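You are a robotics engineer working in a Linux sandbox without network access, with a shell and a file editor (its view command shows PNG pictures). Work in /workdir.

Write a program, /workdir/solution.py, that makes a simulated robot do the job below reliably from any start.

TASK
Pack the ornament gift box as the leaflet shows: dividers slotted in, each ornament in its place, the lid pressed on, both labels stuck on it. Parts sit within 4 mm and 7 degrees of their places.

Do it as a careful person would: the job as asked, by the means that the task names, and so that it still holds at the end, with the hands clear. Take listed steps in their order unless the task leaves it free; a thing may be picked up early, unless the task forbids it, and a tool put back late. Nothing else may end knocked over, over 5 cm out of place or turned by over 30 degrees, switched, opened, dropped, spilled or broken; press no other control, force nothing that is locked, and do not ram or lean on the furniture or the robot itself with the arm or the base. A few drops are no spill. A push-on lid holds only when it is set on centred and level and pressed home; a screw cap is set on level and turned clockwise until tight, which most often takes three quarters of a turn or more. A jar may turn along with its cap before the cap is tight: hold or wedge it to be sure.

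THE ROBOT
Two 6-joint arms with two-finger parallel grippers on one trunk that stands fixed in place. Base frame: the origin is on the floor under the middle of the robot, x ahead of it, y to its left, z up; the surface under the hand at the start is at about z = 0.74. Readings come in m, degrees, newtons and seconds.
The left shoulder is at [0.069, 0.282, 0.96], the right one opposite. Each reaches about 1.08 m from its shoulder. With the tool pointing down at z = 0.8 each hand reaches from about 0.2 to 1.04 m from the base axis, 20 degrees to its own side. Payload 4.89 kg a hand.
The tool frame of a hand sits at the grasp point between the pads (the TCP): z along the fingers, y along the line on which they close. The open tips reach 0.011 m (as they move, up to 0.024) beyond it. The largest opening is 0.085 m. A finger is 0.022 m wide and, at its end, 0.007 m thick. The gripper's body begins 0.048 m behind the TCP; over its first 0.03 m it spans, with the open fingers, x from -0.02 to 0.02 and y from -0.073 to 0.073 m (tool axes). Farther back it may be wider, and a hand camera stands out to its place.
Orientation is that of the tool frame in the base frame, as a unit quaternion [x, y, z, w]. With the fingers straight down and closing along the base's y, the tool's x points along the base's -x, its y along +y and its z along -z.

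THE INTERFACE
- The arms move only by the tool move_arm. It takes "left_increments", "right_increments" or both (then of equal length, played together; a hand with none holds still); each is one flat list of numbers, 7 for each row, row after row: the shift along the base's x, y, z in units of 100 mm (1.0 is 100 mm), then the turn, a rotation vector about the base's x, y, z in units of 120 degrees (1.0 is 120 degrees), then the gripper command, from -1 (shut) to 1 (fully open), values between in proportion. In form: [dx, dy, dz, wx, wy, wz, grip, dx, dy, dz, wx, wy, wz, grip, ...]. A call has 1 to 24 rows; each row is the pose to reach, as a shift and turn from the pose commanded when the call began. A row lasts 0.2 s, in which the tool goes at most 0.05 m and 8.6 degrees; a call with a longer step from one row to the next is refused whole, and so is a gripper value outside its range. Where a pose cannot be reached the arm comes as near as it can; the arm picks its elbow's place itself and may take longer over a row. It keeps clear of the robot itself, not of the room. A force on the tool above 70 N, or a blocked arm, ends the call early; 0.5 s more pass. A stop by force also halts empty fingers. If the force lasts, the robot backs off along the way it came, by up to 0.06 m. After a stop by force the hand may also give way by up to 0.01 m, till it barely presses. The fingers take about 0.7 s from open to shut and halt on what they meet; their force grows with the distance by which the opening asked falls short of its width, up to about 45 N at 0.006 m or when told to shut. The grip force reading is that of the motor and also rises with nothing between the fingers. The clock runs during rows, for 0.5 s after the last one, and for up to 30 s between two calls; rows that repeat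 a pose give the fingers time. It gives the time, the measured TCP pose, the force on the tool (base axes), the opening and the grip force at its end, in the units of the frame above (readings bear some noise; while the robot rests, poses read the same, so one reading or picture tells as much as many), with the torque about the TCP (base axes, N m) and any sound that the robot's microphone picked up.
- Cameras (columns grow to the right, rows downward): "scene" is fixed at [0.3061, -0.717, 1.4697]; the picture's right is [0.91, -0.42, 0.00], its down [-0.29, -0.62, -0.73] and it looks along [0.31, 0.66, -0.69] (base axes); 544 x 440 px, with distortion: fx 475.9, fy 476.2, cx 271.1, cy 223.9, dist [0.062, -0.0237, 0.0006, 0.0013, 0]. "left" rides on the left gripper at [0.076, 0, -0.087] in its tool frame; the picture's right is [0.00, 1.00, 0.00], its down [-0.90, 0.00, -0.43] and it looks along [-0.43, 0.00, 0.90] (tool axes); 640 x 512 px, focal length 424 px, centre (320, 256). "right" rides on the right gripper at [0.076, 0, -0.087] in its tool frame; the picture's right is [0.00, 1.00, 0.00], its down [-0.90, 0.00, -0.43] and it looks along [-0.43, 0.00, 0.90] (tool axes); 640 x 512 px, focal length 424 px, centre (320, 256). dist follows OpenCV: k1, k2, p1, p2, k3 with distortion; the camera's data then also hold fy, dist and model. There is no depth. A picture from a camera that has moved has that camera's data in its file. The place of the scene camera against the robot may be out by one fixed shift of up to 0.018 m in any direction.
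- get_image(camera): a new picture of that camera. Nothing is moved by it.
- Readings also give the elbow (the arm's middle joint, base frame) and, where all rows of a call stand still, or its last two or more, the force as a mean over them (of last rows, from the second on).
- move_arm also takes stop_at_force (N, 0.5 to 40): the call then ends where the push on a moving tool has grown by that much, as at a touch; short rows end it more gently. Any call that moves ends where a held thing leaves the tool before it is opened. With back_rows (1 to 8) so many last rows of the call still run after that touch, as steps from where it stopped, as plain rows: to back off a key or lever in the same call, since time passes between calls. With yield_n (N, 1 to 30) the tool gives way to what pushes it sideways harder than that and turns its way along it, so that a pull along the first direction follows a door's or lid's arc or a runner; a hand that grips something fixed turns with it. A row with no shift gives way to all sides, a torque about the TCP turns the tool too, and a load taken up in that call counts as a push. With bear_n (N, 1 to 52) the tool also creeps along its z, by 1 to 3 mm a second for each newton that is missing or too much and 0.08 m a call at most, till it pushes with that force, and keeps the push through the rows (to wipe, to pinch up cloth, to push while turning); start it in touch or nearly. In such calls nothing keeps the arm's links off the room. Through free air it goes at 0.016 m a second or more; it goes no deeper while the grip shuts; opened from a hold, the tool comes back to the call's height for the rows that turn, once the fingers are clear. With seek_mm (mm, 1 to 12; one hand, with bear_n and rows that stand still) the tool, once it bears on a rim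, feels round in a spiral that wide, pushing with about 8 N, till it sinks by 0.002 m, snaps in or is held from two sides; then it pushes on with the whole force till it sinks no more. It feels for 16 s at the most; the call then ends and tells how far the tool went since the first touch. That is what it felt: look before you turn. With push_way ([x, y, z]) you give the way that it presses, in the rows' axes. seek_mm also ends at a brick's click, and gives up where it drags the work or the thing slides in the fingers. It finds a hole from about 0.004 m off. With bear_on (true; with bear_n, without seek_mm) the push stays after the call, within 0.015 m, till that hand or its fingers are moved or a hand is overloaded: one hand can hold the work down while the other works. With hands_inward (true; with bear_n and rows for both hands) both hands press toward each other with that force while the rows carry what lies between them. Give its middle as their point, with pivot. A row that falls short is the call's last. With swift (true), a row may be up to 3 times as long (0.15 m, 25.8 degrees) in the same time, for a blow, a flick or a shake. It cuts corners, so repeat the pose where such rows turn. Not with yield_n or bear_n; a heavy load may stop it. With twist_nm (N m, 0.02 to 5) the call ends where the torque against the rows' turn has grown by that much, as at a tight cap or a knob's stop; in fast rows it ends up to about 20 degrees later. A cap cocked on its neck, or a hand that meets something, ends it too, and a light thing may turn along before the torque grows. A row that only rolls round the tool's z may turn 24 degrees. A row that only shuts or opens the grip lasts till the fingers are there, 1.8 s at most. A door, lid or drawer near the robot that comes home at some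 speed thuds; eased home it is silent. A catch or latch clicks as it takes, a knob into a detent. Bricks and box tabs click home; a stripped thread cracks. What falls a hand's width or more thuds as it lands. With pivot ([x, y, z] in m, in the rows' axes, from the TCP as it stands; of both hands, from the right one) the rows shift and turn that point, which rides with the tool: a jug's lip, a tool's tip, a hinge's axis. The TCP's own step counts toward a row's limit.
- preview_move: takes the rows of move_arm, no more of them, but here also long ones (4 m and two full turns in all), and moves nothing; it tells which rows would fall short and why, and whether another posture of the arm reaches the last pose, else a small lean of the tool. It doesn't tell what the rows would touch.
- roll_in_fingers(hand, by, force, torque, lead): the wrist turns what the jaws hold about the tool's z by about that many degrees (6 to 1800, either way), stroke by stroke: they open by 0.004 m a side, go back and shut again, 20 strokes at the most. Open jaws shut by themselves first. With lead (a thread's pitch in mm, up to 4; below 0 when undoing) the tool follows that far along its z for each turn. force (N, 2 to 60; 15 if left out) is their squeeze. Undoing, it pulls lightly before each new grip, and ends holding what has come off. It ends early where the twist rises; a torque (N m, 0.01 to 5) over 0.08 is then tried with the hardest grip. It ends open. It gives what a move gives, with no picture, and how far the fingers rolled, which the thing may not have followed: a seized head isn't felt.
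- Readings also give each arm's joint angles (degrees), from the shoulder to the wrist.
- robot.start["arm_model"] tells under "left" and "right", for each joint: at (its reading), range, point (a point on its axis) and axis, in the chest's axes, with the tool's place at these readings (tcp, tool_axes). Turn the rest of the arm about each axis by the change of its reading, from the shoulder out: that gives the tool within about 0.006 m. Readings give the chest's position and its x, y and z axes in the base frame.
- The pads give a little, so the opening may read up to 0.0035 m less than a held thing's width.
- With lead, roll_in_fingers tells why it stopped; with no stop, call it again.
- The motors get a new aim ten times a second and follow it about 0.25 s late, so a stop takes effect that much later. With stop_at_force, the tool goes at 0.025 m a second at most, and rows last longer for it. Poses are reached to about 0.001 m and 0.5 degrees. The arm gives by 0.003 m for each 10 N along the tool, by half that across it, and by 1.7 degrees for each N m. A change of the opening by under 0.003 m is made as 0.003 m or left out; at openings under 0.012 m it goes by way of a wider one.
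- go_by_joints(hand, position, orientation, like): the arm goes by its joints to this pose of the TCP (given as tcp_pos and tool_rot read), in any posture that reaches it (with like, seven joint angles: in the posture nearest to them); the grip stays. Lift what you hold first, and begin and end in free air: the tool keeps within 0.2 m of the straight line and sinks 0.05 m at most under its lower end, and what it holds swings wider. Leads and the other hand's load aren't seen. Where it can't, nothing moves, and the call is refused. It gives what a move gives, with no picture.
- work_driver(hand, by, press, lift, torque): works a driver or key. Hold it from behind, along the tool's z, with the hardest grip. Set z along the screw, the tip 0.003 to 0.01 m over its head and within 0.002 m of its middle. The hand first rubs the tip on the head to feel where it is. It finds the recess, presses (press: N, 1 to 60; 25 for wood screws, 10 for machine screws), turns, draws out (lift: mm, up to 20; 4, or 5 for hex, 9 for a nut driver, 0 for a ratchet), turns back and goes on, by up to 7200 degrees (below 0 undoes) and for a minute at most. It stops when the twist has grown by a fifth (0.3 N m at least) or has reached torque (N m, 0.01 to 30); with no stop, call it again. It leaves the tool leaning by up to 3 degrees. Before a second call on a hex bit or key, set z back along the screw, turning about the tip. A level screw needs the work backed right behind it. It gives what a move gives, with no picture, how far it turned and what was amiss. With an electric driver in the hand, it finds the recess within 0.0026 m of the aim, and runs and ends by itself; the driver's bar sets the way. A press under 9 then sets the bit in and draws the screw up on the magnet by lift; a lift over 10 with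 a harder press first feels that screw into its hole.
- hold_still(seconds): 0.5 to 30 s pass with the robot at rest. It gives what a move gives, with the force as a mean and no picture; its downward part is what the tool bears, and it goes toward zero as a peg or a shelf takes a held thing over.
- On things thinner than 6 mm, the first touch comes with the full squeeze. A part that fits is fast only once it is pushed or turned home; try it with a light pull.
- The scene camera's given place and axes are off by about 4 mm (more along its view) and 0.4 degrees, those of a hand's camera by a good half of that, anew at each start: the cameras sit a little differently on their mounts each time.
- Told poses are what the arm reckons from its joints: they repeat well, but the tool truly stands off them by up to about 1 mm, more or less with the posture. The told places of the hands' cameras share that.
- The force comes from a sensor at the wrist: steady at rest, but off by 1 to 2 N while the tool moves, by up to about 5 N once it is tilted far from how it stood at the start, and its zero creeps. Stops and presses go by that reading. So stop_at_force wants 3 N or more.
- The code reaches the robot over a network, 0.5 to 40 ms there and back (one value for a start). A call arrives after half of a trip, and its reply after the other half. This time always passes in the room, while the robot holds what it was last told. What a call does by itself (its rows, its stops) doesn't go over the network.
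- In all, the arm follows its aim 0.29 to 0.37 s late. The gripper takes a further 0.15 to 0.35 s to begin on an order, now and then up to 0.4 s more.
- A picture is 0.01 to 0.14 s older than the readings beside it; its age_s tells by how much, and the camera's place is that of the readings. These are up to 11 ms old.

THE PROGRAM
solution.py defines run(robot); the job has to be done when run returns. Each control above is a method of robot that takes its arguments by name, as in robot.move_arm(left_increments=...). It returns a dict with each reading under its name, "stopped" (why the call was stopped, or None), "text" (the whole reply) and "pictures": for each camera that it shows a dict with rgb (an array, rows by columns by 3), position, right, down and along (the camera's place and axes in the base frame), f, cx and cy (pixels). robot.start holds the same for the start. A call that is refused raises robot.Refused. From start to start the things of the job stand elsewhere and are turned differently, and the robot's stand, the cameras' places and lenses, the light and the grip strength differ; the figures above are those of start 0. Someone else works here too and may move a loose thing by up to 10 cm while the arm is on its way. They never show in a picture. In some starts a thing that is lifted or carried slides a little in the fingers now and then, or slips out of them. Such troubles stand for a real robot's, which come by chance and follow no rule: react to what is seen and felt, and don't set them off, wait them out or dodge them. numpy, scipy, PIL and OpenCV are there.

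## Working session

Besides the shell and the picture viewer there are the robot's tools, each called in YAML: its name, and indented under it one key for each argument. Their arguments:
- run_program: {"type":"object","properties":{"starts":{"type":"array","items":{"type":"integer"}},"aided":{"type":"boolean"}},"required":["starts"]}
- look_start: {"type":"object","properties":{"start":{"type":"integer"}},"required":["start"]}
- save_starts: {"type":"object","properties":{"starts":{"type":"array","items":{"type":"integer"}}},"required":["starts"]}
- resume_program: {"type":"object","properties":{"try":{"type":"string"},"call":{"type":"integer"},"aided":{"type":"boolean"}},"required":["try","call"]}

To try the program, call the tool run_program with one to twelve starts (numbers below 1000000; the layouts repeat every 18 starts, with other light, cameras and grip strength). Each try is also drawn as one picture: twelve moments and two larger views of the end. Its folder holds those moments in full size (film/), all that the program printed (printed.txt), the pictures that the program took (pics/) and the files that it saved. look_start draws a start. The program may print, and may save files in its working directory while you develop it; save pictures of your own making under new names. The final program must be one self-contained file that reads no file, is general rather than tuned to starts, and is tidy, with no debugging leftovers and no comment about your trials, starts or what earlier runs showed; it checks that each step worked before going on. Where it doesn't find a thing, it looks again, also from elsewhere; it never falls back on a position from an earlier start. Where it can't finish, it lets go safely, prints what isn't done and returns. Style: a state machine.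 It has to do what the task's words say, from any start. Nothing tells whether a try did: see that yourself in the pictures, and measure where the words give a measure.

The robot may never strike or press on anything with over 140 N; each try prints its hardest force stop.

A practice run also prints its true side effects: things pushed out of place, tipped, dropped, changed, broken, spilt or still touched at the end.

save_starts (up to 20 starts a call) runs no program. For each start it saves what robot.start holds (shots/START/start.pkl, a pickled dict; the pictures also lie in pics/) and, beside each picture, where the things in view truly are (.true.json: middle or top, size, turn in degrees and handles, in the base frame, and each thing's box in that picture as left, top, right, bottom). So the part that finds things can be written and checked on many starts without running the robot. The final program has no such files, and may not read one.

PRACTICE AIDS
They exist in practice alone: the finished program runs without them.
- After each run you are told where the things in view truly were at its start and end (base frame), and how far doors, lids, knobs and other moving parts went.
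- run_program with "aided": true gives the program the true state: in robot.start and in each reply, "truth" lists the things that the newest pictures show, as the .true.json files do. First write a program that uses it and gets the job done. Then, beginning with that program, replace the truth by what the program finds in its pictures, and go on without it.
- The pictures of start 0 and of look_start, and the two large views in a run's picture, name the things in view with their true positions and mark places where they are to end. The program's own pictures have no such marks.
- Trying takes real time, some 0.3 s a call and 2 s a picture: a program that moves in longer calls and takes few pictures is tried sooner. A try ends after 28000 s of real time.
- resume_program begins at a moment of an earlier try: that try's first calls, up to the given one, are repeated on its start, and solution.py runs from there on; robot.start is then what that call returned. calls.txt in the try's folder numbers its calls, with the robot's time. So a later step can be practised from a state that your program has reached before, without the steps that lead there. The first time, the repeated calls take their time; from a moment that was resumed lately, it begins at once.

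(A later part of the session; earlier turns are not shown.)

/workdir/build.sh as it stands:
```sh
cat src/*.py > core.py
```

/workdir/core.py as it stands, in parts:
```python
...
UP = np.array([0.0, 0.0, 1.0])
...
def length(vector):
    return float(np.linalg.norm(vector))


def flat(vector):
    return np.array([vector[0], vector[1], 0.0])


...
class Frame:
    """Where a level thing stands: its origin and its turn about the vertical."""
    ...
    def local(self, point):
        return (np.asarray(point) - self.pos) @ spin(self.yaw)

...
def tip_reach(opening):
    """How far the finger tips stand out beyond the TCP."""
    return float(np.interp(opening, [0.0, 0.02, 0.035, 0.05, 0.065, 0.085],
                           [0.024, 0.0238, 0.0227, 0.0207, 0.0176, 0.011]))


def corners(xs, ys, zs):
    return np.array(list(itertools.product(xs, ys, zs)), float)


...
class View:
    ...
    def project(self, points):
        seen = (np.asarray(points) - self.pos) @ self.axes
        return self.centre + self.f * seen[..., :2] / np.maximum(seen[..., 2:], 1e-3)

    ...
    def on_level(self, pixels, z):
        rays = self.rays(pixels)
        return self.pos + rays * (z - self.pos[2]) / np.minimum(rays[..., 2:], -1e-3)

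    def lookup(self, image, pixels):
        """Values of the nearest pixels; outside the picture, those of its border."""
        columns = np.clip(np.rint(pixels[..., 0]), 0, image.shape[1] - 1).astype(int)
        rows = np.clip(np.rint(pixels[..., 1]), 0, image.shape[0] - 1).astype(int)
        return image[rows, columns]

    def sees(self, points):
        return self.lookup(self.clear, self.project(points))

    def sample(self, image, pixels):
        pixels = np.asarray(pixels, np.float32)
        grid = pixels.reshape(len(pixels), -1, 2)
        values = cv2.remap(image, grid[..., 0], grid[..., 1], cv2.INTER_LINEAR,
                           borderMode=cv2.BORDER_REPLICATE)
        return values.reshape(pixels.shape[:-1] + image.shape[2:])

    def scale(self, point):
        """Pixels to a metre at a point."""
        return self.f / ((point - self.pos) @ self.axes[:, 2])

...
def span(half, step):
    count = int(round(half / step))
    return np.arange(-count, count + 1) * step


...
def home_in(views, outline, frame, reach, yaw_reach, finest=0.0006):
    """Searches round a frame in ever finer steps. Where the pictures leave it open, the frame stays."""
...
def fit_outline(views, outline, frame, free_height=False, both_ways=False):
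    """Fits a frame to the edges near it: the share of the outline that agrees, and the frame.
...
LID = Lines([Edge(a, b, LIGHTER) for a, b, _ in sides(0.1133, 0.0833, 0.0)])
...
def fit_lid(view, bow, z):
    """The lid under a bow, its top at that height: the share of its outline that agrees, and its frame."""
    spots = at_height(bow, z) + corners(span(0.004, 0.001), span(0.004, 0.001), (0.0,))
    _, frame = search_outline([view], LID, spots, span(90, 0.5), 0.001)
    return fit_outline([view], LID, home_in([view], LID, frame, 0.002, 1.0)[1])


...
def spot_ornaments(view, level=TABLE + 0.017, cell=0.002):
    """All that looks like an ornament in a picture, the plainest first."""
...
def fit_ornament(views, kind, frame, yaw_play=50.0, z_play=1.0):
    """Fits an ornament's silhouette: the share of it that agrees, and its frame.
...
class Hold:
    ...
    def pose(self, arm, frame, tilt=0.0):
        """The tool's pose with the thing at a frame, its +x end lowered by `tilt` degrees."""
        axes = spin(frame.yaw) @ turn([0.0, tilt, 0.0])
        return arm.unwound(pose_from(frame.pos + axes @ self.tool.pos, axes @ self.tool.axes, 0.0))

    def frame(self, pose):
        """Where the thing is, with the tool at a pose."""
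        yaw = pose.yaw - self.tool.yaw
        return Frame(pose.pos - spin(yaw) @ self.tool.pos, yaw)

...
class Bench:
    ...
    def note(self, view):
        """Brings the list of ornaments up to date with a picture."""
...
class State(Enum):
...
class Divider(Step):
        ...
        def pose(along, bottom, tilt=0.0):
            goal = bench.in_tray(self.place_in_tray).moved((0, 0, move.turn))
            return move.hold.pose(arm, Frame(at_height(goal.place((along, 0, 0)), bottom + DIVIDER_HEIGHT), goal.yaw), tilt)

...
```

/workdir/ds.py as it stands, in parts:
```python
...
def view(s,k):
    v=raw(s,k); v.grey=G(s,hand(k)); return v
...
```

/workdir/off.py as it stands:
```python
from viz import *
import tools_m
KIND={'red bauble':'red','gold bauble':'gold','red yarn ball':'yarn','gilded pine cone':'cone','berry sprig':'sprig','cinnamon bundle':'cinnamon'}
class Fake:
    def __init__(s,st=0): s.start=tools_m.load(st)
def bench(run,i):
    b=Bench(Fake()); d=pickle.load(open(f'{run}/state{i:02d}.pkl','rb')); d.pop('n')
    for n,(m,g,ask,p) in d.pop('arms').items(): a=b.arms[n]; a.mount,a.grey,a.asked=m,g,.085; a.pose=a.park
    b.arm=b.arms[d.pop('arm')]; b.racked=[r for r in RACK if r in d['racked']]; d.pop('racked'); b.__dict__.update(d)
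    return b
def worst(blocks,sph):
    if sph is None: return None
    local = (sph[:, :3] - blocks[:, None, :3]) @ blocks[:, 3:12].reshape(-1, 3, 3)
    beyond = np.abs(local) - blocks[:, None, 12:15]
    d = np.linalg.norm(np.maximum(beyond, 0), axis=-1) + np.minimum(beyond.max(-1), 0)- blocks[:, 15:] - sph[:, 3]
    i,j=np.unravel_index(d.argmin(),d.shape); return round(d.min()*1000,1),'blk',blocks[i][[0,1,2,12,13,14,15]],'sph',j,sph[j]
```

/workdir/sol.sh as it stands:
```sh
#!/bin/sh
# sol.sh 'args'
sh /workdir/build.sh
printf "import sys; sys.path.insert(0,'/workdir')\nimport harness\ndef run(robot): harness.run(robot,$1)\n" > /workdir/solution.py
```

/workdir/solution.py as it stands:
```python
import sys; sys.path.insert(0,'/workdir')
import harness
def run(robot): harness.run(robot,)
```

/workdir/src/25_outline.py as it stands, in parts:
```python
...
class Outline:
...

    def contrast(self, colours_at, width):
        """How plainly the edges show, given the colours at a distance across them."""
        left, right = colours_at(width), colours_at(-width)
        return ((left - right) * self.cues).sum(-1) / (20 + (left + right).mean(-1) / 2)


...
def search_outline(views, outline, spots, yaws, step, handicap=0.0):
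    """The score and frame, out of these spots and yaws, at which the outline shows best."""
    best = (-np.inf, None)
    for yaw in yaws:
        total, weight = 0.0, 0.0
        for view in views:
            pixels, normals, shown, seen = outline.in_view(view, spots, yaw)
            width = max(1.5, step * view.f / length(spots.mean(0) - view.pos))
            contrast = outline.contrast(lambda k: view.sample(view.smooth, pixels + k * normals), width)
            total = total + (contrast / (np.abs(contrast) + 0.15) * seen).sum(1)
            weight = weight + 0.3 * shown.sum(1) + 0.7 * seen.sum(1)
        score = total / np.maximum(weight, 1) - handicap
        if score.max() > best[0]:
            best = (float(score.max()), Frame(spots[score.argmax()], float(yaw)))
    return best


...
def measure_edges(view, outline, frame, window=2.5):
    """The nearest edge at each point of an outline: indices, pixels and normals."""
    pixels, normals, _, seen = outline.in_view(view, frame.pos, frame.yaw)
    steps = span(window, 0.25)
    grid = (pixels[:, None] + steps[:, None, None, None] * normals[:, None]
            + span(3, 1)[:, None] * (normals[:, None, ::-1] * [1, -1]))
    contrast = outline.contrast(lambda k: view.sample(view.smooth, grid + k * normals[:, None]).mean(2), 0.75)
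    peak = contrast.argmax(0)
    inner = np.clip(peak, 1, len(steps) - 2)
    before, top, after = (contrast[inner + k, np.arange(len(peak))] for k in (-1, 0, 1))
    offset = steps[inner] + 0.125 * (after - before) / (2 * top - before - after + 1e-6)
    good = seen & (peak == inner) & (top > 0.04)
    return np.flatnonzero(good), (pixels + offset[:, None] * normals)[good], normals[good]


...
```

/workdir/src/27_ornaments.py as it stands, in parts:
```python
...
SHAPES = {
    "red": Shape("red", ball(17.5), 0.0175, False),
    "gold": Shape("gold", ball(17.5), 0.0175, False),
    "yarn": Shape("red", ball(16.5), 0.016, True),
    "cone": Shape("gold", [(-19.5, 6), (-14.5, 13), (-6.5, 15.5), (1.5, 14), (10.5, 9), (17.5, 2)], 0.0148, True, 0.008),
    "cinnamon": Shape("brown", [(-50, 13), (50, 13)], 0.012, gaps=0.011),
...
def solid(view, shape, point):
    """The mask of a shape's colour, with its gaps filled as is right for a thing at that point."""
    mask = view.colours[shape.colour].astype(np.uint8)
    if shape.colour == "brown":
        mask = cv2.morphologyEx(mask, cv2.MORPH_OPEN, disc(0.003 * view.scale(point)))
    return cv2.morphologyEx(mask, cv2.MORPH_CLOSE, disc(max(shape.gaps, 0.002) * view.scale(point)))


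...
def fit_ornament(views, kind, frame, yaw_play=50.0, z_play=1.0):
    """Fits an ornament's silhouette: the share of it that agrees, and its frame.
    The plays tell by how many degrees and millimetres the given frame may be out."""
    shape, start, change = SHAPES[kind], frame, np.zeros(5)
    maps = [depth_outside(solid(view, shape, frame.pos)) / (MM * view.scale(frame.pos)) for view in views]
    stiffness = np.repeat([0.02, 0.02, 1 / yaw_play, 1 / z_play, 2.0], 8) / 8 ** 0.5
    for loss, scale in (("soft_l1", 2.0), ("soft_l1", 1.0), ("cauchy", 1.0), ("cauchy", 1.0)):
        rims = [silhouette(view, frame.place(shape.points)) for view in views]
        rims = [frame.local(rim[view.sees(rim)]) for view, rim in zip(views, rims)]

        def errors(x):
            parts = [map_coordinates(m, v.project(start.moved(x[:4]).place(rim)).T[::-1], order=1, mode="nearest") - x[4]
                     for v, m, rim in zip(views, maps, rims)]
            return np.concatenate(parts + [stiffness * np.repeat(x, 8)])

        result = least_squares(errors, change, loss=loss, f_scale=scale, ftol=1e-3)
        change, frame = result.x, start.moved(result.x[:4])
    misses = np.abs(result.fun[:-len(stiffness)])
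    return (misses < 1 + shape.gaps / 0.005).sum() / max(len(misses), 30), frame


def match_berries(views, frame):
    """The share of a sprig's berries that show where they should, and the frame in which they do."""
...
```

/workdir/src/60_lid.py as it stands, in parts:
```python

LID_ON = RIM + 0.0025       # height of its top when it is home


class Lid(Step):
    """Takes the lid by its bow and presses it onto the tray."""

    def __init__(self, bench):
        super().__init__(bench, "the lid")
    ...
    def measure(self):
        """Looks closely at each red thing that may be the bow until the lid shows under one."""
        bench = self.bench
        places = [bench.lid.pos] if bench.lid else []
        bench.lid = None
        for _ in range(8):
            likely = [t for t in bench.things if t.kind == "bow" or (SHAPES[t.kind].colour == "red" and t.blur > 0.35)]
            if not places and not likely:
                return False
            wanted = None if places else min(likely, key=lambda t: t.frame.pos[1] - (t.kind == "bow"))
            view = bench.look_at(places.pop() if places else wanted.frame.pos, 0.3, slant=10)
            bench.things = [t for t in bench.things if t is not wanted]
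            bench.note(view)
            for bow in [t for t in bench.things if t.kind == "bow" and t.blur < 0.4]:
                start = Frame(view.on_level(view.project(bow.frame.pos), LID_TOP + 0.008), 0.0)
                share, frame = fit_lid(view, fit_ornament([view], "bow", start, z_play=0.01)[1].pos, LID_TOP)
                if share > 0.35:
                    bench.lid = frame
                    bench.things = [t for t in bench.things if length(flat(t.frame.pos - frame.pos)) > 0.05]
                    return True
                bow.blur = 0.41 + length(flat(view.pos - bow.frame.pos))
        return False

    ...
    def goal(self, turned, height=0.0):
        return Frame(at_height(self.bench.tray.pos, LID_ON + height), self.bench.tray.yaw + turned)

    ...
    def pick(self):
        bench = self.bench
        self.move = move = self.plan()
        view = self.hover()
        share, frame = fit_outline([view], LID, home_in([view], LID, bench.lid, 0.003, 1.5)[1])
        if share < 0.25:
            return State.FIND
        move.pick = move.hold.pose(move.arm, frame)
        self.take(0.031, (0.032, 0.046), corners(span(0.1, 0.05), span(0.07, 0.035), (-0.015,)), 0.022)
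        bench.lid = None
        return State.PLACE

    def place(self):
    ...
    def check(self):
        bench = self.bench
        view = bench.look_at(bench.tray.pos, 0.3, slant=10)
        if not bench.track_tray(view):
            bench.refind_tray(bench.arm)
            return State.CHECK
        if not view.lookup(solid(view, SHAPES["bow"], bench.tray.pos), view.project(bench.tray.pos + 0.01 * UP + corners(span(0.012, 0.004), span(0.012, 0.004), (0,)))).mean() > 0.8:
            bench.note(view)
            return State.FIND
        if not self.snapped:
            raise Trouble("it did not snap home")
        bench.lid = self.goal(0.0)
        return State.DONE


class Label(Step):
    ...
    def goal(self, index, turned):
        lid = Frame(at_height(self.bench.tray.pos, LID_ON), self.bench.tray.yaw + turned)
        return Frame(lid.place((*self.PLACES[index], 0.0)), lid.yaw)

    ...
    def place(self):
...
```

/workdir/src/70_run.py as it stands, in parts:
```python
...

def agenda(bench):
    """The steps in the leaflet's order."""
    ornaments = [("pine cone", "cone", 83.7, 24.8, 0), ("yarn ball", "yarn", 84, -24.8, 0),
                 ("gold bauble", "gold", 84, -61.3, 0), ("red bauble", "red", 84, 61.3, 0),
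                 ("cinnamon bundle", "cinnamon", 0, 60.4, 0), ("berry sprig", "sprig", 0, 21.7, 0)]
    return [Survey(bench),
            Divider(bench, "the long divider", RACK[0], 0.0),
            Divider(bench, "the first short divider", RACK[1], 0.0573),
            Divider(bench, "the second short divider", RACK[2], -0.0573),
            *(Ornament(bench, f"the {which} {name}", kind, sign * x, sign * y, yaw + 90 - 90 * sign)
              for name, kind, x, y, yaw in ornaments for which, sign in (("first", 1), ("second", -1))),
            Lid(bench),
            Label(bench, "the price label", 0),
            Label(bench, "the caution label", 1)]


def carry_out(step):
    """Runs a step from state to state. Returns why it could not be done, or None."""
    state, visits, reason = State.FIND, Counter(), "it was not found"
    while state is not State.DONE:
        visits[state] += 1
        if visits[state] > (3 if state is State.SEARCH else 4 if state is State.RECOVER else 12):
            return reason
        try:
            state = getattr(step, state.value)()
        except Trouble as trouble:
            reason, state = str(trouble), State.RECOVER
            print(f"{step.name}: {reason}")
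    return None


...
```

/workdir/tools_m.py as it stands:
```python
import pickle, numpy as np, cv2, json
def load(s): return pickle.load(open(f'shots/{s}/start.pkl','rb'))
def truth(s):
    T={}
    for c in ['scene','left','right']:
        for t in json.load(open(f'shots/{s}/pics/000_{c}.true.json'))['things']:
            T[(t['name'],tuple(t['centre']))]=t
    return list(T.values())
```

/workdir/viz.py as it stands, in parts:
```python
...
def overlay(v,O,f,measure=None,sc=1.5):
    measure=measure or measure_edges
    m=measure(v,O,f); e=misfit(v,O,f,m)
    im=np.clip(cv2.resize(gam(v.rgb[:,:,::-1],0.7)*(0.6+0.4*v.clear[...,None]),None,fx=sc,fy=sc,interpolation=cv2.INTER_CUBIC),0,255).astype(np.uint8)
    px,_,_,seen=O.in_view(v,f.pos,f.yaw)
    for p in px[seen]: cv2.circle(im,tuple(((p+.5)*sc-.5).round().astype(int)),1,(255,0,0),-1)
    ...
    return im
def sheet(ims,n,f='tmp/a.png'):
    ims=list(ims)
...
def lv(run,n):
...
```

View /workdir/tmp/a.png

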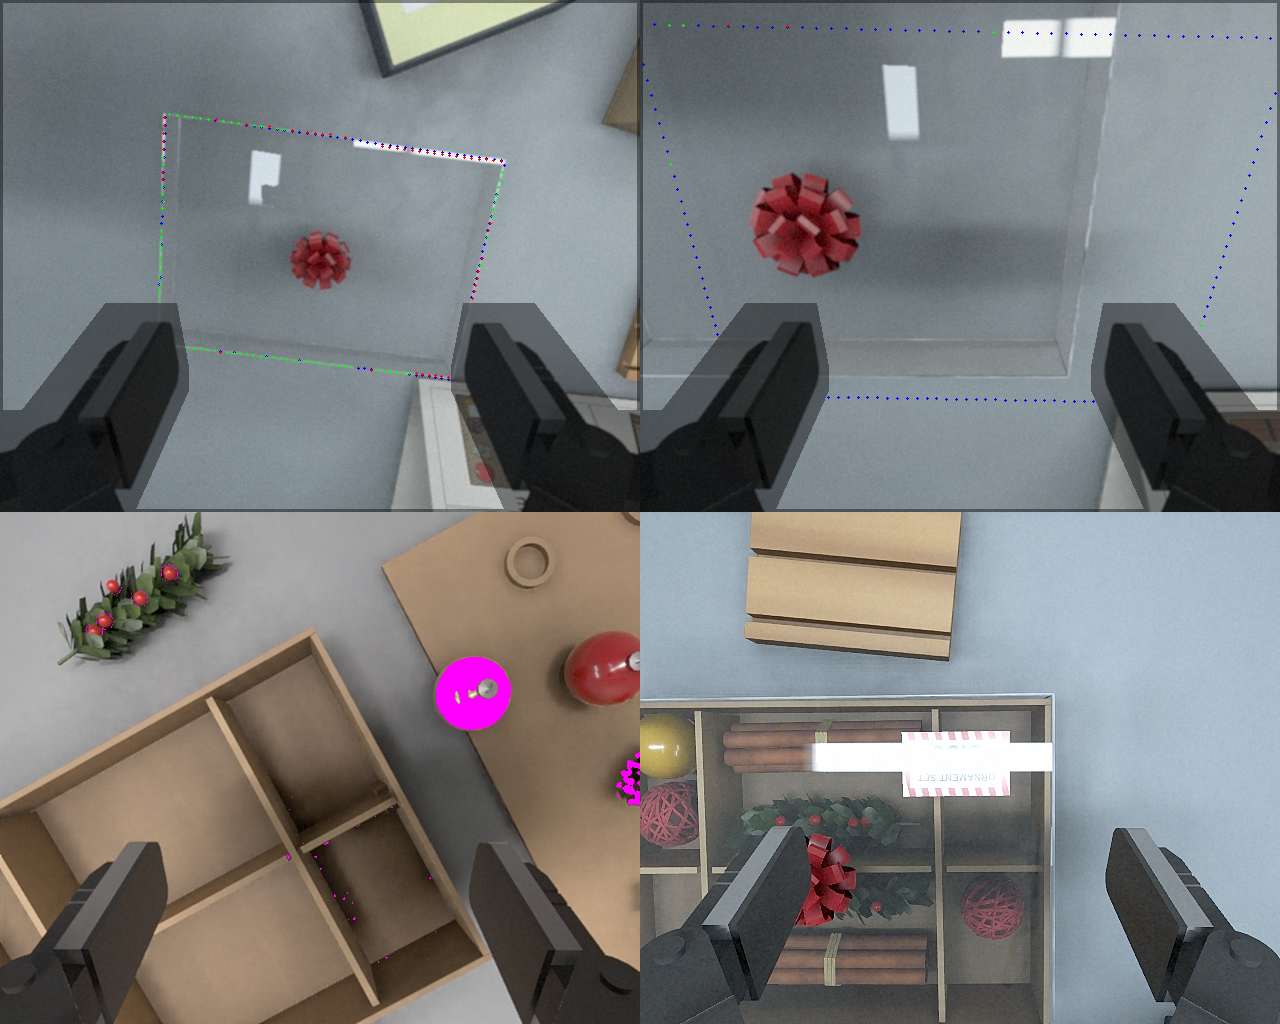

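```bash
cd /workdir && cat > tmp/t2.py <<'E'
import sys; sys.path.insert(0,'/workdir')
from off import *
R='runs/043_start6'
b=bench(R,16); ims=[]
for n,m in ((1036,1038),(1040,1042)):
    v=lv(R,n); bow=[t for t in spot_ornaments(v) if t.kind=='bow']; print(bow)
    start = Frame(v.on_level(v.project(bow[0].frame.pos), LID_TOP + 0.008), 0.0)
    c=fit_ornament([v], "bow", start, z_play=.01); sh,f=fit_lid(v,c[1].pos,LID_TOP); print(c,sh,f); ims.append(overlay(v,LID,f,sc=1))
    v=lv(R,m); f=home_in([v],LID,f,.003,1.5)[1]; sh,f=fit_outline([v],LID,f); print(sh,f); ims.append(overlay(v,LID,f,sc=1))
sheet(ims,2)
E
python3 tmp/t2.py
```

```text
[Thing(kind='bow', frame=Frame(pos=array([ 0.823, -0.415,  0.757]), yaw=0.0), blur=0.31979816947151085)]
(np.float64(1.0), Frame(pos=array([ 0.819, -0.409,  0.778]), yaw=np.float64(-0.15479234151246998))) 0.7013888888888888 Frame(pos=array([ 0.819, -0.409,  0.77 ]), yaw=np.float64(89.52430999049857))
0.22608695652173913 Frame(pos=array([ 0.819, -0.413,  0.77 ]), yaw=np.float64(88.95758905073693))
[Thing(kind='bow', frame=Frame(pos=array([ 0.825, -0.411,  0.757]), yaw=0.0), blur=0.31693413630549894)]
(np.float64(1.0), Frame(pos=array([ 0.819, -0.409,  0.778]), yaw=np.float64(-0.09716671255690769))) 0.5378787878787878 Frame(pos=array([ 0.819, -0.409,  0.77 ]), yaw=np.float64(89.29538855925374))
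0.21739130434782608 Frame(pos=array([ 0.819, -0.406,  0.77 ]), yaw=np.float64(89.19879273536083))
```

View /workdir/tmp/a.png

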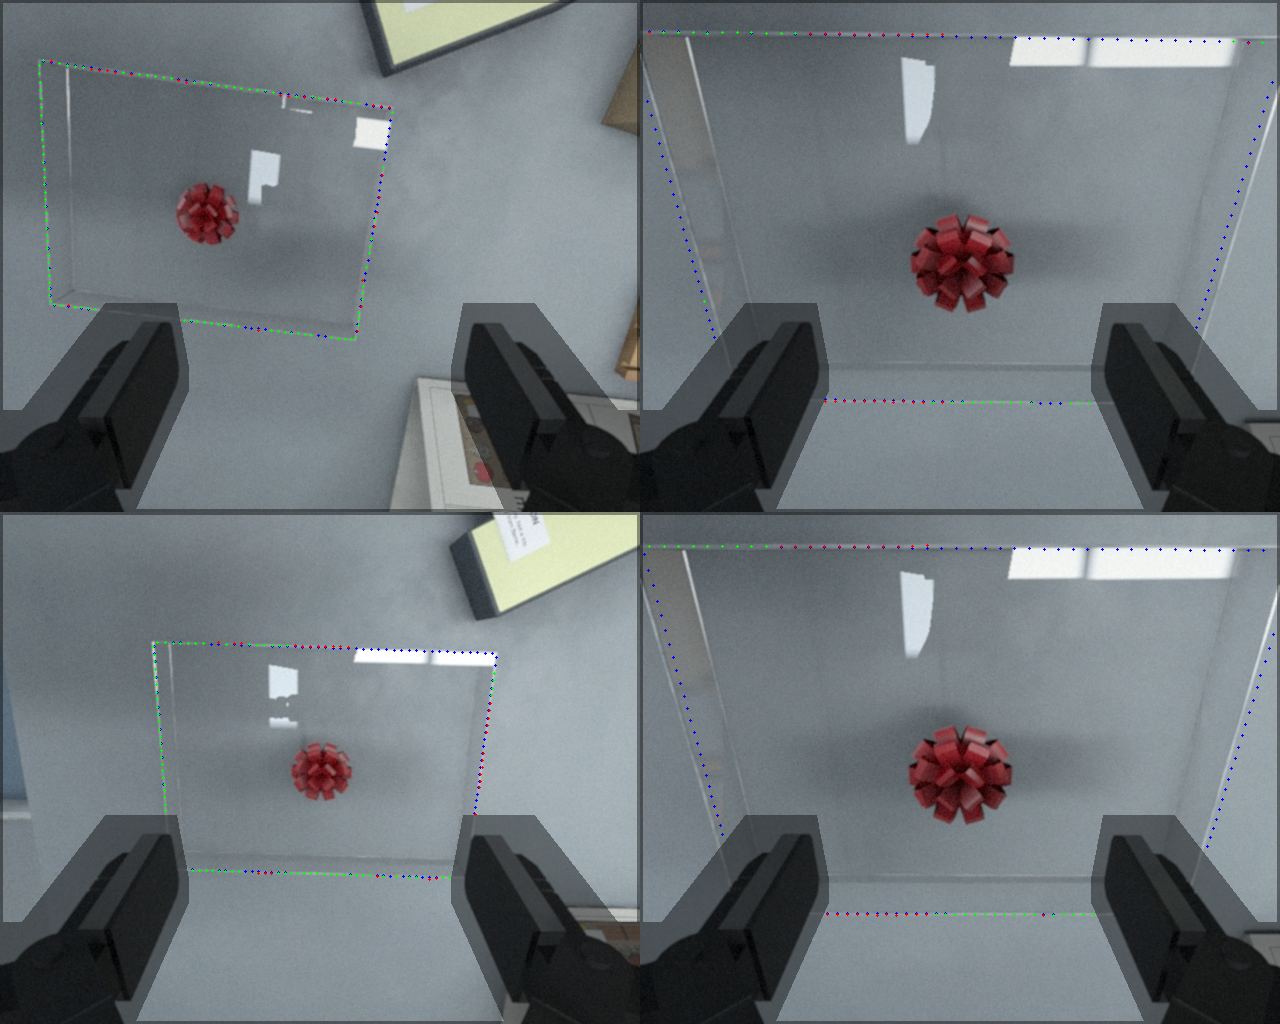

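```bash
cd /workdir && python3 - <<'E'
p='src/25_outline.py'; s=open(p).read()
s=s.replace('''    def contrast(self, colours_at, width):
        """How plainly the edges show, given the colours at a distance across them."""''','''    def contrast(self, colours_at, width, scale):
        """How plainly the edges show, given the colours at a distance in pixels across them."""''')
s=s.replace('''    def contrast(self, colours_at, width):
        middle, left, right = (colours_at(k).mean(-1) for k in (0.0, 2.0, -2.0))''','''    def contrast(self, colours_at, width, scale):
        middle, left, right = (colours_at(k * max(2.0, 0.0016 * scale)).mean(-1) for k in (0, 1, -1))''')
s=s.replace('''            width = max(1.5, step * view.f / length(spots.mean(0) - view.pos))
            contrast = outline.contrast(lambda k: view.sample(view.smooth, pixels + k * normals), width)''','''            scale = view.f / length(spots.mean(0) - view.pos)
            contrast = outline.contrast(lambda k: view.sample(view.smooth, pixels + k * normals),
                                        max(1.5, step * scale), scale)''')
s=s.replace('''    contrast = outline.contrast(lambda k: view.sample(view.smooth, grid + k * normals[:, None]).mean(2), 0.75)''','''    contrast = outline.contrast(lambda k: view.sample(view.smooth, grid + k * normals[:, None]).mean(2),
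                                0.75, view.scale(frame.pos))''')
open(p,'w').write(s)
E
sh build.sh; cat > tmp/t2.py <<'E'
import sys; sys.path.insert(0,'/workdir')
from off import *
import os
R='runs/043_start6'
b=bench(R,16); ims=[]
f0=Frame(np.array([.819,-.409,.77]),89.4)
for m in (1038,1042):
    v=lv(R,m); f=home_in([v],LID,f0,.003,1.5)[1]; sh,f=fit_outline([v],LID,f); print(sh,f.pos*1000,f.yaw); ims.append(overlay(v,LID,f,sc=1))
R='runs/043_start7'
ns=[int(f[1:5]) for f in sorted(os.listdir(R)) if f.startswith('v0') and 894<int(f[1:5])<908]; print(ns)
for n in ns[:2]:
    v=lv(R,n); f0=Frame(v.pose.pos-(tip_reach(.036)+.0025)*UP,v.pose.yaw+90)
    f=home_in([v],LID,f0,.008,4)[1]; sh,f=fit_outline([v],LID,f); print(sh,f0.local(f.pos)*1000,f.yaw-f0.yaw); ims.append(overlay(v,LID,f,sc=1))
sheet(ims,2)
E
python3 tmp/t2.py; grep -A16 "the lid place" runs/043_start7/moves.txt
```

```text
0.32456140350877194 [ 818.718 -409.235  770.248] 89.51656944686266
0.6754385964912281 [ 818.62  -409.064  770.482] 89.56019366803122
[896, 898]
0.34615384615384615 [1.593 0.699 0.001] -0.6389373217824073
0.41025641025641024 [1.125 1.148 0.001] -0.6195339652529981
-- the lid place
895 r t1929 [664.8  24.7 881.7] F [-0.3 -1.3 -0.4] T [200. -60.  10.] w 38.8 rows 13 stop None 
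897 r t1931 [664.6  23.9 847.8] F [-1.4 -1.6  0.4] T [ 230. -210.   10.] w 38.8 rows 5 stop None 
899 r t1933 [665.4  23.3 847.9] F [-1.1 -1.   0.4] T [ 160. -170.   20.] w 38.8 rows 2 stop None 
900 r t1935 [665.4  23.3 815.9] F [-0.3 -0.4  0.5] T [ 60. -50.   0.] w 38.8 rows 9 stop 4 
901 r t1936 [665.4  23.2 813.7] F [-1.1 -0.6  0.3] T [ 100. -150.  -10.] w 38.8 rows 3 stop None 
902 r t1938 [665.5  23.3 812.2] F [-0.8 -1.1  0.9] T [ 100. -130.    0.] w 38.8 rows 2 stop None 
903 r t1939 [665.6  23.4 811.9] F [-1.1 -0.8  3.7] T [  10. -130.    0.] w 38.8 rows 2 stop None 
904 r t1940 [665.4  23.1 811.7] F [-0.8 -0.2  5.9] T [  30. -100.    0.] w 38.8 rows 2 stop None 
905 r t1941 [665.3  23.4 811.2] F [-2.2 -1.1  6.6] T [ 30. -90.  20.] w 38.8 rows 2 stop None 
906 r t1942 [665.4  23.  811.7] F [-1.  -1.8 -0.5] T [  10. -230.    0.] w 38.8 rows 3 stop None 
907 r t1944 [665.4  23.  811.7] F [-0.7 -0.8 -0.1] T [ 140. -110.   20.] w 60.4 rows 2 stop None 
908 r t1945 [665.2  23.2 861.8] F [-1.6 -0.7  0.1] T [ 120. -220.  -10.] w 60.4 rows 4 stop None 
-- the lid check
909 r t1947 [643.2  22.5 973.9] F [-0.4 -0.3  0.5] T [ 70. -60. -30.] w 85.2 rows 7 stop None 
-- the price label find
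911 r t1950 [ 525.  -226.9  912.5] F [-1.   0.4  0.2] T [ -40. -140.    0.] w 85.2 rows 11 stop None 
```

View /workdir/tmp/a.png

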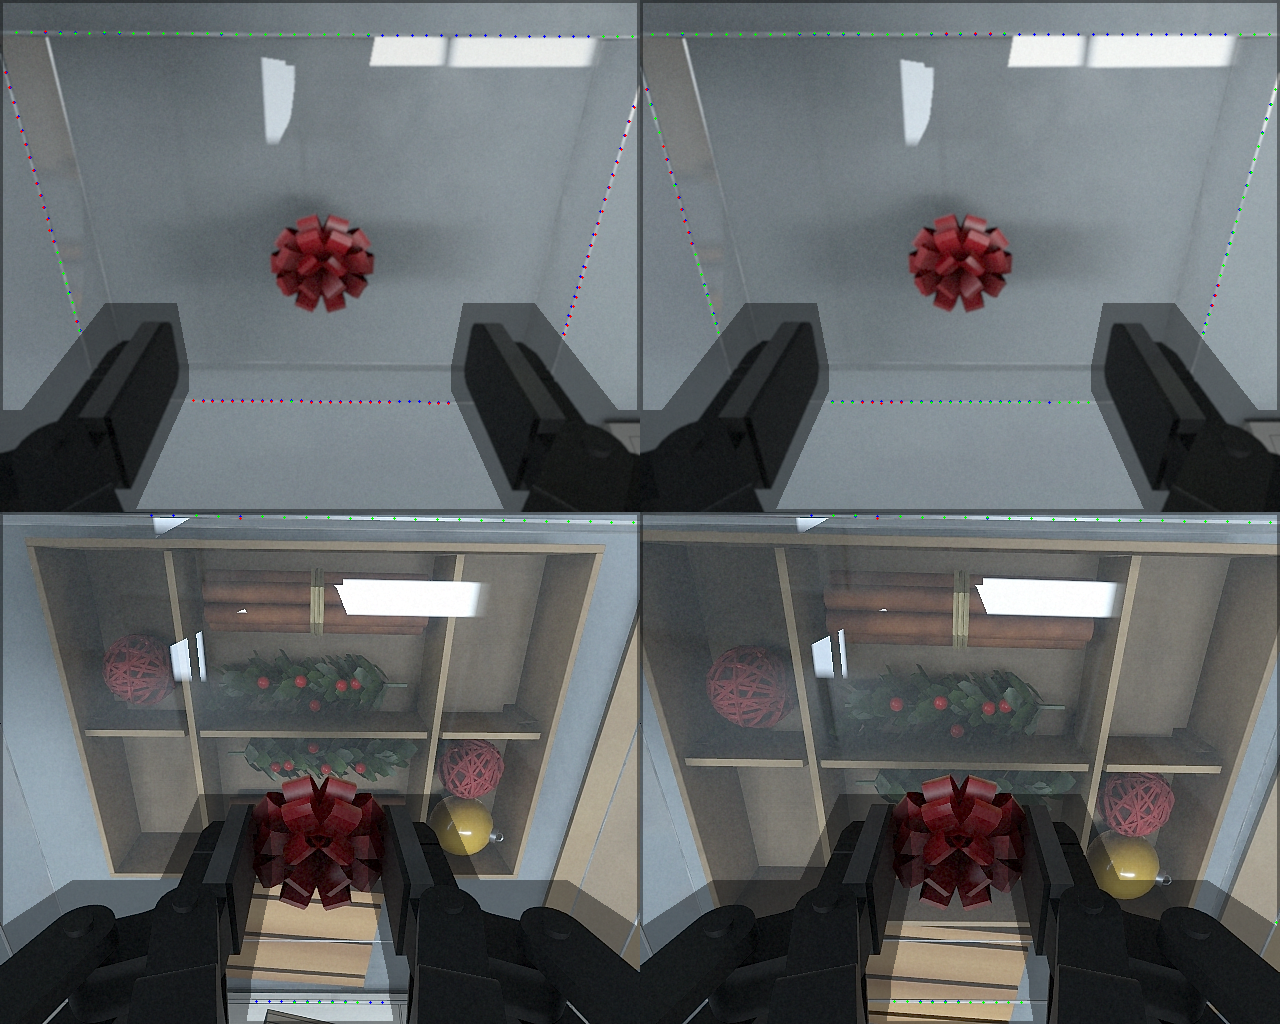

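```bash
cd /workdir && python3 - <<'E'
p='src/27_ornaments.py'; s=open(p).read()
s=s.replace('''    misses = np.abs(result.fun[:-len(stiffness)])
    return (misses < 1 + shape.gaps / 0.005).sum() / max(len(misses), 30), frame
''','''    misses = np.abs(result.fun[:-len(stiffness)])
    core = frame.place(0.6 * shape.points)
    filled = np.mean(np.concatenate([v.lookup(m, v.project(core[v.sees(core)])) < 0 for v, m in zip(views, maps)] + [[0]]))
    return filled * (misses < 1 + shape.gaps / 0.005).sum() / max(len(misses), 30), frame
''')
open(p,'w').write(s)
p='src/60_lid.py'; s=open(p).read()
s=s.replace('''                start = Frame(view.on_level(view.project(bow.frame.pos), LID_TOP + 0.008), 0.0)
                share, frame = fit_lid(view, fit_ornament([view], "bow", start, z_play=0.01)[1].pos, LID_TOP)
''','''                start = view.on_level(view.project(bow.frame.pos), LID_TOP + BOW_MIDDLE)
                share, frame = fit_lid(view, fit_bow(view, start)[1].pos, LID_TOP)
''')
s=s.replace('''        share, frame = fit_outline([view], LID, home_in([view], LID, bench.lid, 0.003, 1.5)[1])
        if share < 0.25:
            return State.FIND
        move.pick = move.hold.pose(move.arm, frame)
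''','''        share, bow = fit_bow(view, bench.lid.pos + BOW_MIDDLE * UP)
        if share < 0.5 or length(flat(bow.pos - bench.lid.pos)) > 0.004:
            bench.lid = None
            bench.note(view)
            return State.FIND
        share, frame = fit_outline([view], LID, home_in([view], LID, bench.lid, 0.003, 1.5)[1])
        move.pick = move.hold.pose(move.arm, frame if share > 0.25 else bench.lid)
''')
s=s.replace('''LID_ON = RIM + 0.0025       # height of its top when it is home
''','''LID_ON = RIM + 0.0025       # height of its top when it is home
BOW_MIDDLE = 0.008          # over the lid's top


def fit_bow(view, point):
    return fit_ornament([view], "bow", Frame(point, 0.0), z_play=0.01)
''')
s=s.replace('''        if not view.lookup(solid(view, SHAPES["bow"], bench.tray.pos), view.project(bench.tray.pos + 0.01 * UP + corners(span(0.012, 0.004), span(0.012, 0.004), (0,)))).mean() > 0.8:
''','''        share, bow = fit_bow(view, self.goal(0.0, BOW_MIDDLE).pos)
        if share < 0.4 or length(flat(bow.pos - bench.tray.pos)) > 0.008:
''')
open(p,'w').write(s)
p='src/70_run.py'; s=open(p).read()
s=s.replace("(3 if state is State.SEARCH else 4 if state is State.RECOVER else 12)","PATIENCE.get(state, 10)")
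s=s.replace('''def agenda(bench):''','''PATIENCE = {State.SEARCH: 3, State.SET_ASIDE: 4, State.RECOVER: 5}      # visits to a state within one step


def agenda(bench):''')
open(p,'w').write(s)
E
sh sol.sh ""
```

```text
(no output)
```

run_program:
  starts: [6,7]
  aided: true

```text
start 6: the program ran to its end; ended at 1155 s after 598 calls; force stops 4, the hardest at 70 N; side effects: gb price is still touched; picture: runs/044_start6/film.png
truly, at the start (base frame, m): large kraft tray middle [0.63, -0.041, 0.762], turned -10.0 degrees; long divider middle [0.838, -0.016, 0.764], turned -90.0 degrees; short divider middle [0.872, -0.016, 0.764], turned -90.0 degrees; short divider middle [0.906, -0.016, 0.764], turned -90.0 degrees; red bauble middle [0.571, 0.378, 0.76], turned 68.0 degrees; red bauble middle [0.657, 0.098, 0.76], turned 83.0 degrees; gold bauble middle [0.706, 0.23, 0.764], turned -105.0 degrees; gold bauble middle [0.502, 0.184, 0.76], turned -94.0 degrees; red yarn ball middle [0.761, 0.09, 0.756], turned -51.0 degrees; red yarn ball middle [0.559, 0.272, 0.756], turned -1.0 degrees; gilded pine cone middle [0.773, 0.32, 0.759], turned 180.0 degrees; gilded pine cone middle [0.773, 0.2, 0.759], turned 0.0 degrees; berry sprig middle [0.858, 0.456, 0.754], turned -62.0 degrees; cinnamon bundle middle [0.842, 0.33, 0.756], turned -92.0 degrees; berry sprig middle [0.828, 0.198, 0.758], turned 0.0 degrees; cinnamon bundle middle [0.993, 0.295, 0.752], turned 132.0 degrees
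truly, at the end (base frame, m): large kraft tray middle [0.628, -0.04, 0.762], turned -10.0 degrees; long divider middle [0.628, -0.041, 0.762], turned 170.0 degrees; short divider middle [0.685, -0.05, 0.762], turned -100.0 degrees; red bauble middle [0.532, -0.085, 0.763], turned 67.0 degrees; gold bauble middle [0.451, 0.002, 0.756], turned -9.0 degrees; gold bauble middle [0.554, 0.034, 0.763], turned -85.0 degrees; red yarn ball middle [0.703, -0.116, 0.76], turned -6.0 degrees; gilded pine cone middle [0.542, -0.052, 0.76], turned -99.0 degrees; berry sprig middle [0.444, 0.137, 0.755], turned 134.0 degrees; cinnamon bundle middle [0.617, -0.097, 0.756], turned -11.0 degrees; berry sprig middle [0.624, -0.063, 0.758], turned -100.0 degrees; striped price label middle [0.389, -0.424, 1.055], turned 98.0 degrees; plain caution label middle [0.655, -0.297, 0.78], turned 26.0 degrees; clear rosette lid middle [0.628, -0.04, 0.781], turned -10.0 degrees
 tool passed its limit at 70 N (the readings w 24.1
   pick>place @425 cpu 0 left lean 0 yaw -140 open 44 w 22.0 
the second berry sprig: it has slipped out of the fingers
   recover>check @426 cpu 0
   check>find @428 cpu 0 trayerr [-0.3  0.4 -0.4]
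   find>search @428 cpu 0
   search>find @445 cpu 2
   find>pick @447 cpu 0
      ! 454 stopped in row 1 (left hand): the force on the tool passed its limit at 70 N (the readings w 44.6
the second berry sprig: the fingers closed to 22.7 mm
   recover>check @455 cpu 0
   check>find @457 cpu 0 trayerr [-0.8  0.1 -0.3]
   find>pick @459 cpu 0
the second berry sprig: the fingers closed to 22.0 mm
   recover>check @467 cpu 0
   check>find @469 cpu 0 trayerr [-0.7  0.2 -0.4]
   find>pick @471 cpu 0
      ! 478 stopped in row 1 (left hand): the force on the tool passed its limit at 70 N (the readings w 22.3
the second berry sprig: the fingers closed to 22.3 mm
   recover>check @480 cpu 0
   check>find @482 cpu 0 trayerr [-0.2  0.1 -0.3]
   find>pick @484 cpu 0
   pick>place @491 cpu 0 left lean 0 yaw -137 open 44 w 22.0 
the second berry sprig: it has slipped out of the fingers
   recover>check @492 cpu 0
   check>find @494 cpu 0 trayerr [-0.4  0.2 -0.4]
   find>search @494 cpu 0
   search>find @511 cpu 2
   find>pick @513 cpu 0
      ! 519 stopped in row 2 (left hand): the force on the tool passed its limit at 70 N (the readings w 21.6
the second berry sprig: the fingers closed to 21.6 mm
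#16 the lid  @520 t=1046
   find>pick @523 cpu 1
   pick>place @530 cpu 0 right lean 0 yaw -1 open 60 w 38.9 
the lid: it caught on the tray's rim
   recover>place @537 cpu 0
the lid: it caught on the tray's rim
   recover>place @544 cpu 0
the lid: it caught on the tray's rim
   recover>place @551 cpu 0
the lid: it caught on the tray's rim
   recover>place @558 cpu 0
      heard 570 snap
   place>check @573 cpu 1 trayerr [-1.7 -0.6 -0.5]
   check>done @575 cpu 0 trayerr [-1.6  0.1 -0.1]
#17 the price label  @575 t=1121
   find>pick @577 cpu 0
the price label: it did not come off the dispenser
   recover>check @585 cpu 0
   check>done @587 cpu 0 trayerr [-1.6  0.1 -0.1]
#18 the caution label  @587 t=1140
   find>pick @589 cpu 0
the caution label: no arm can take it
   recover>check @595 cpu 0
   check>done @597 cpu 0 trayerr [-1.6  0.1 -0.1]
Not done: the second yarn ball (no arm can take it); the second gold bauble (it met something on the way down); the second berry sprig (the fingers closed to 21.6 mm)
calls 598 pics 139 t 1154.8

start 7: the program ran to its end; ended at 1227 s after 677 calls; force stops 4, the hardest at 70 N; side effects: none; picture: runs/044_start7/film.png
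truly, at the start (base frame, m): large kraft tray middle [0.67, 0.025, 0.762], turned -90.0 degrees; long divider middle [0.794, 0.014, 0.764], turned -95.0 degrees; short divider middle [0.828, 0.011, 0.764], turned -95.0 degrees; short divider middle [0.862, 0.009, 0.764], turned -95.0 degrees; red bauble middle [0.493, 0.402, 0.76], turned -143.0 degrees; red bauble middle [0.663, 0.25, 0.766], turned -90.0 degrees; gold bauble middle [0.409, 0.154, 0.76], turned -32.0 degrees; gold bauble middle [0.643, 0.189, 0.764], turned -60.0 degrees; red yarn ball middle [0.824, 0.358, 0.76], turned 122.0 degrees; red yarn ball middle [0.831, 0.427, 0.76], turned 52.0 degrees; gilded pine cone middle [0.723, 0.37, 0.759], turned 180.0 degrees; gilded pine cone middle [0.723, 0.25, 0.759], turned 0.0 degrees; berry sprig middle [0.527, 0.071, 0.754], turned 9.0 degrees; cinnamon bundle middle [0.737, 0.506, 0.752], turned 39.0 degrees; berry sprig middle [0.817, 0.24, 0.758], turned 97.0 degrees; cinnamon bundle middle [0.994, 0.297, 0.752], turned 141.0 degrees
truly, at the end (base frame, m): large kraft tray middle [0.668, 0.023, 0.762], turned -91.0 degrees; long divider middle [0.668, 0.024, 0.762], turned -91.0 degrees; short divider middle [0.669, 0.081, 0.762], turned 178.0 degrees; short divider middle [0.667, -0.034, 0.762], turned 179.0 degrees; red bauble middle [0.725, -0.062, 0.763], turned -37.0 degrees; red bauble middle [0.609, 0.11, 0.763], turned -172.0 degrees; gold bauble middle [0.609, -0.06, 0.763], turned 74.0 degrees; gold bauble middle [0.728, 0.102, 0.763], turned 152.0 degrees; red yarn ball middle [0.695, 0.108, 0.76], turned 134.0 degrees; red yarn ball middle [0.789, 0.447, 0.756], turned -68.0 degrees; gilded pine cone middle [0.693, -0.063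, 0.76], turned -1.0 degrees; gilded pine cone middle [0.643, 0.107, 0.76], turned -179.0 degrees; berry sprig middle [0.687, 0.022, 0.759], turned 179.0 degrees; cinnamon bundle middle [0.726, 0.024, 0.756], turned -90.0 degrees; berry sprig middle [0.818, 0.24, 0.758], turned 97.0 degrees; cinnamon bundle middle [0.611, 0.024, 0.756], turned 88.0 degrees
e readings w 22.8
the first berry sprig: the fingers closed to 22.8 mm
   recover>check @487 cpu 0
   check>find @489 cpu 0 trayerr [ 0.1 -0.8 -0.5]
   find>pick @491 cpu 0
      ! 497 stopped in row 2 (left hand): the force on the tool passed its limit at 70 N (the readings w 22.0
the first berry sprig: the fingers closed to 22.0 mm
   recover>check @499 cpu 0
   check>find @501 cpu 0 trayerr [ 0.4 -0.8 -0.5]
   find>pick @503 cpu 0
      ! 509 stopped in row 1 (left hand): the force on the tool passed its limit at 70 N (the readings w 27.2
   pick>place @510 cpu 0 left lean 0 yaw -67 open 44 w 22.4 
the first berry sprig: it has slipped out of the fingers
   recover>check @511 cpu 0
   check>find @513 cpu 0 trayerr [ 0.1 -0.8 -0.6]
   find>pick @515 cpu 0
      ! 521 stopped in row 2 (left hand): the force on the tool passed its limit at 70 N (the readings w 20.4
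the first berry sprig: the fingers closed to 20.4 mm
#15 the second berry sprig  @522 t=954
   find>pick @524 cpu 0
the second berry sprig: the fingers closed to 20.8 mm
   recover>check @532 cpu 0
   check>find @534 cpu 0 trayerr [ 0.1 -1.  -0.5]
   find>pick @536 cpu 0
the second berry sprig: the fingers closed to 22.0 mm
   recover>check @544 cpu 0
   check>find @546 cpu 0 trayerr [ 0.5 -0.9 -0.5]
   find>pick @548 cpu 0
the second berry sprig: the fingers closed to 22.4 mm
   recover>check @556 cpu 0
   check>find @558 cpu 0 trayerr [ 0.2 -1.  -0.5]
   find>pick @560 cpu 0
   pick>place @567 cpu 0 left lean 0 yaw -78 open 44 w 24.8 
   place>check @573 cpu 0 trayerr [ 0.5 -1.  -0.6]
   check>done @575 cpu 0 err [ 5.2 -3.5 -0.6] trayerr [ 0.4 -0.8 -0.6] TRUE [   2.    -2.7 -180. ] tilt 109
#16 the lid  @575 t=1033
   find>pick @578 cpu 1
   pick>place @585 cpu 0 right lean 0 yaw -9 open 60 w 38.8 
      heard 595 snap
   place>check @598 cpu 1 trayerr [-0.1  0.3 -0.6]
   check>done @600 cpu 0 trayerr [-0.6  1.4 -0.5]
#17 the price label  @600 t=1073
   find>pick @602 cpu 0
   pick>place @609 cpu 0 right lean 45 yaw 87 open 26 w 0.4 
   place>check @635 cpu 1 trayerr [-0.  -0.3 -0.5]
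   check>done @638 cpu 0 trayerr [-0.   0.7 -0.5]
#18 the caution label  @638 t=1149
   find>pick @640 cpu 0
   pick>place @647 cpu 0 right lean 45 yaw 86 open 26 w 0.4 
   place>check @672 cpu 1 trayerr [-0.8 -0.1 -0.3]
   check>done @675 cpu 0 trayerr [ 1.2 -1.1  0.7]
Not done: the second yarn ball (the fingers closed to 26.0 mm); the first berry sprig (the fingers closed to 20.4 mm)
calls 677 pics 150 t 1227.1
```

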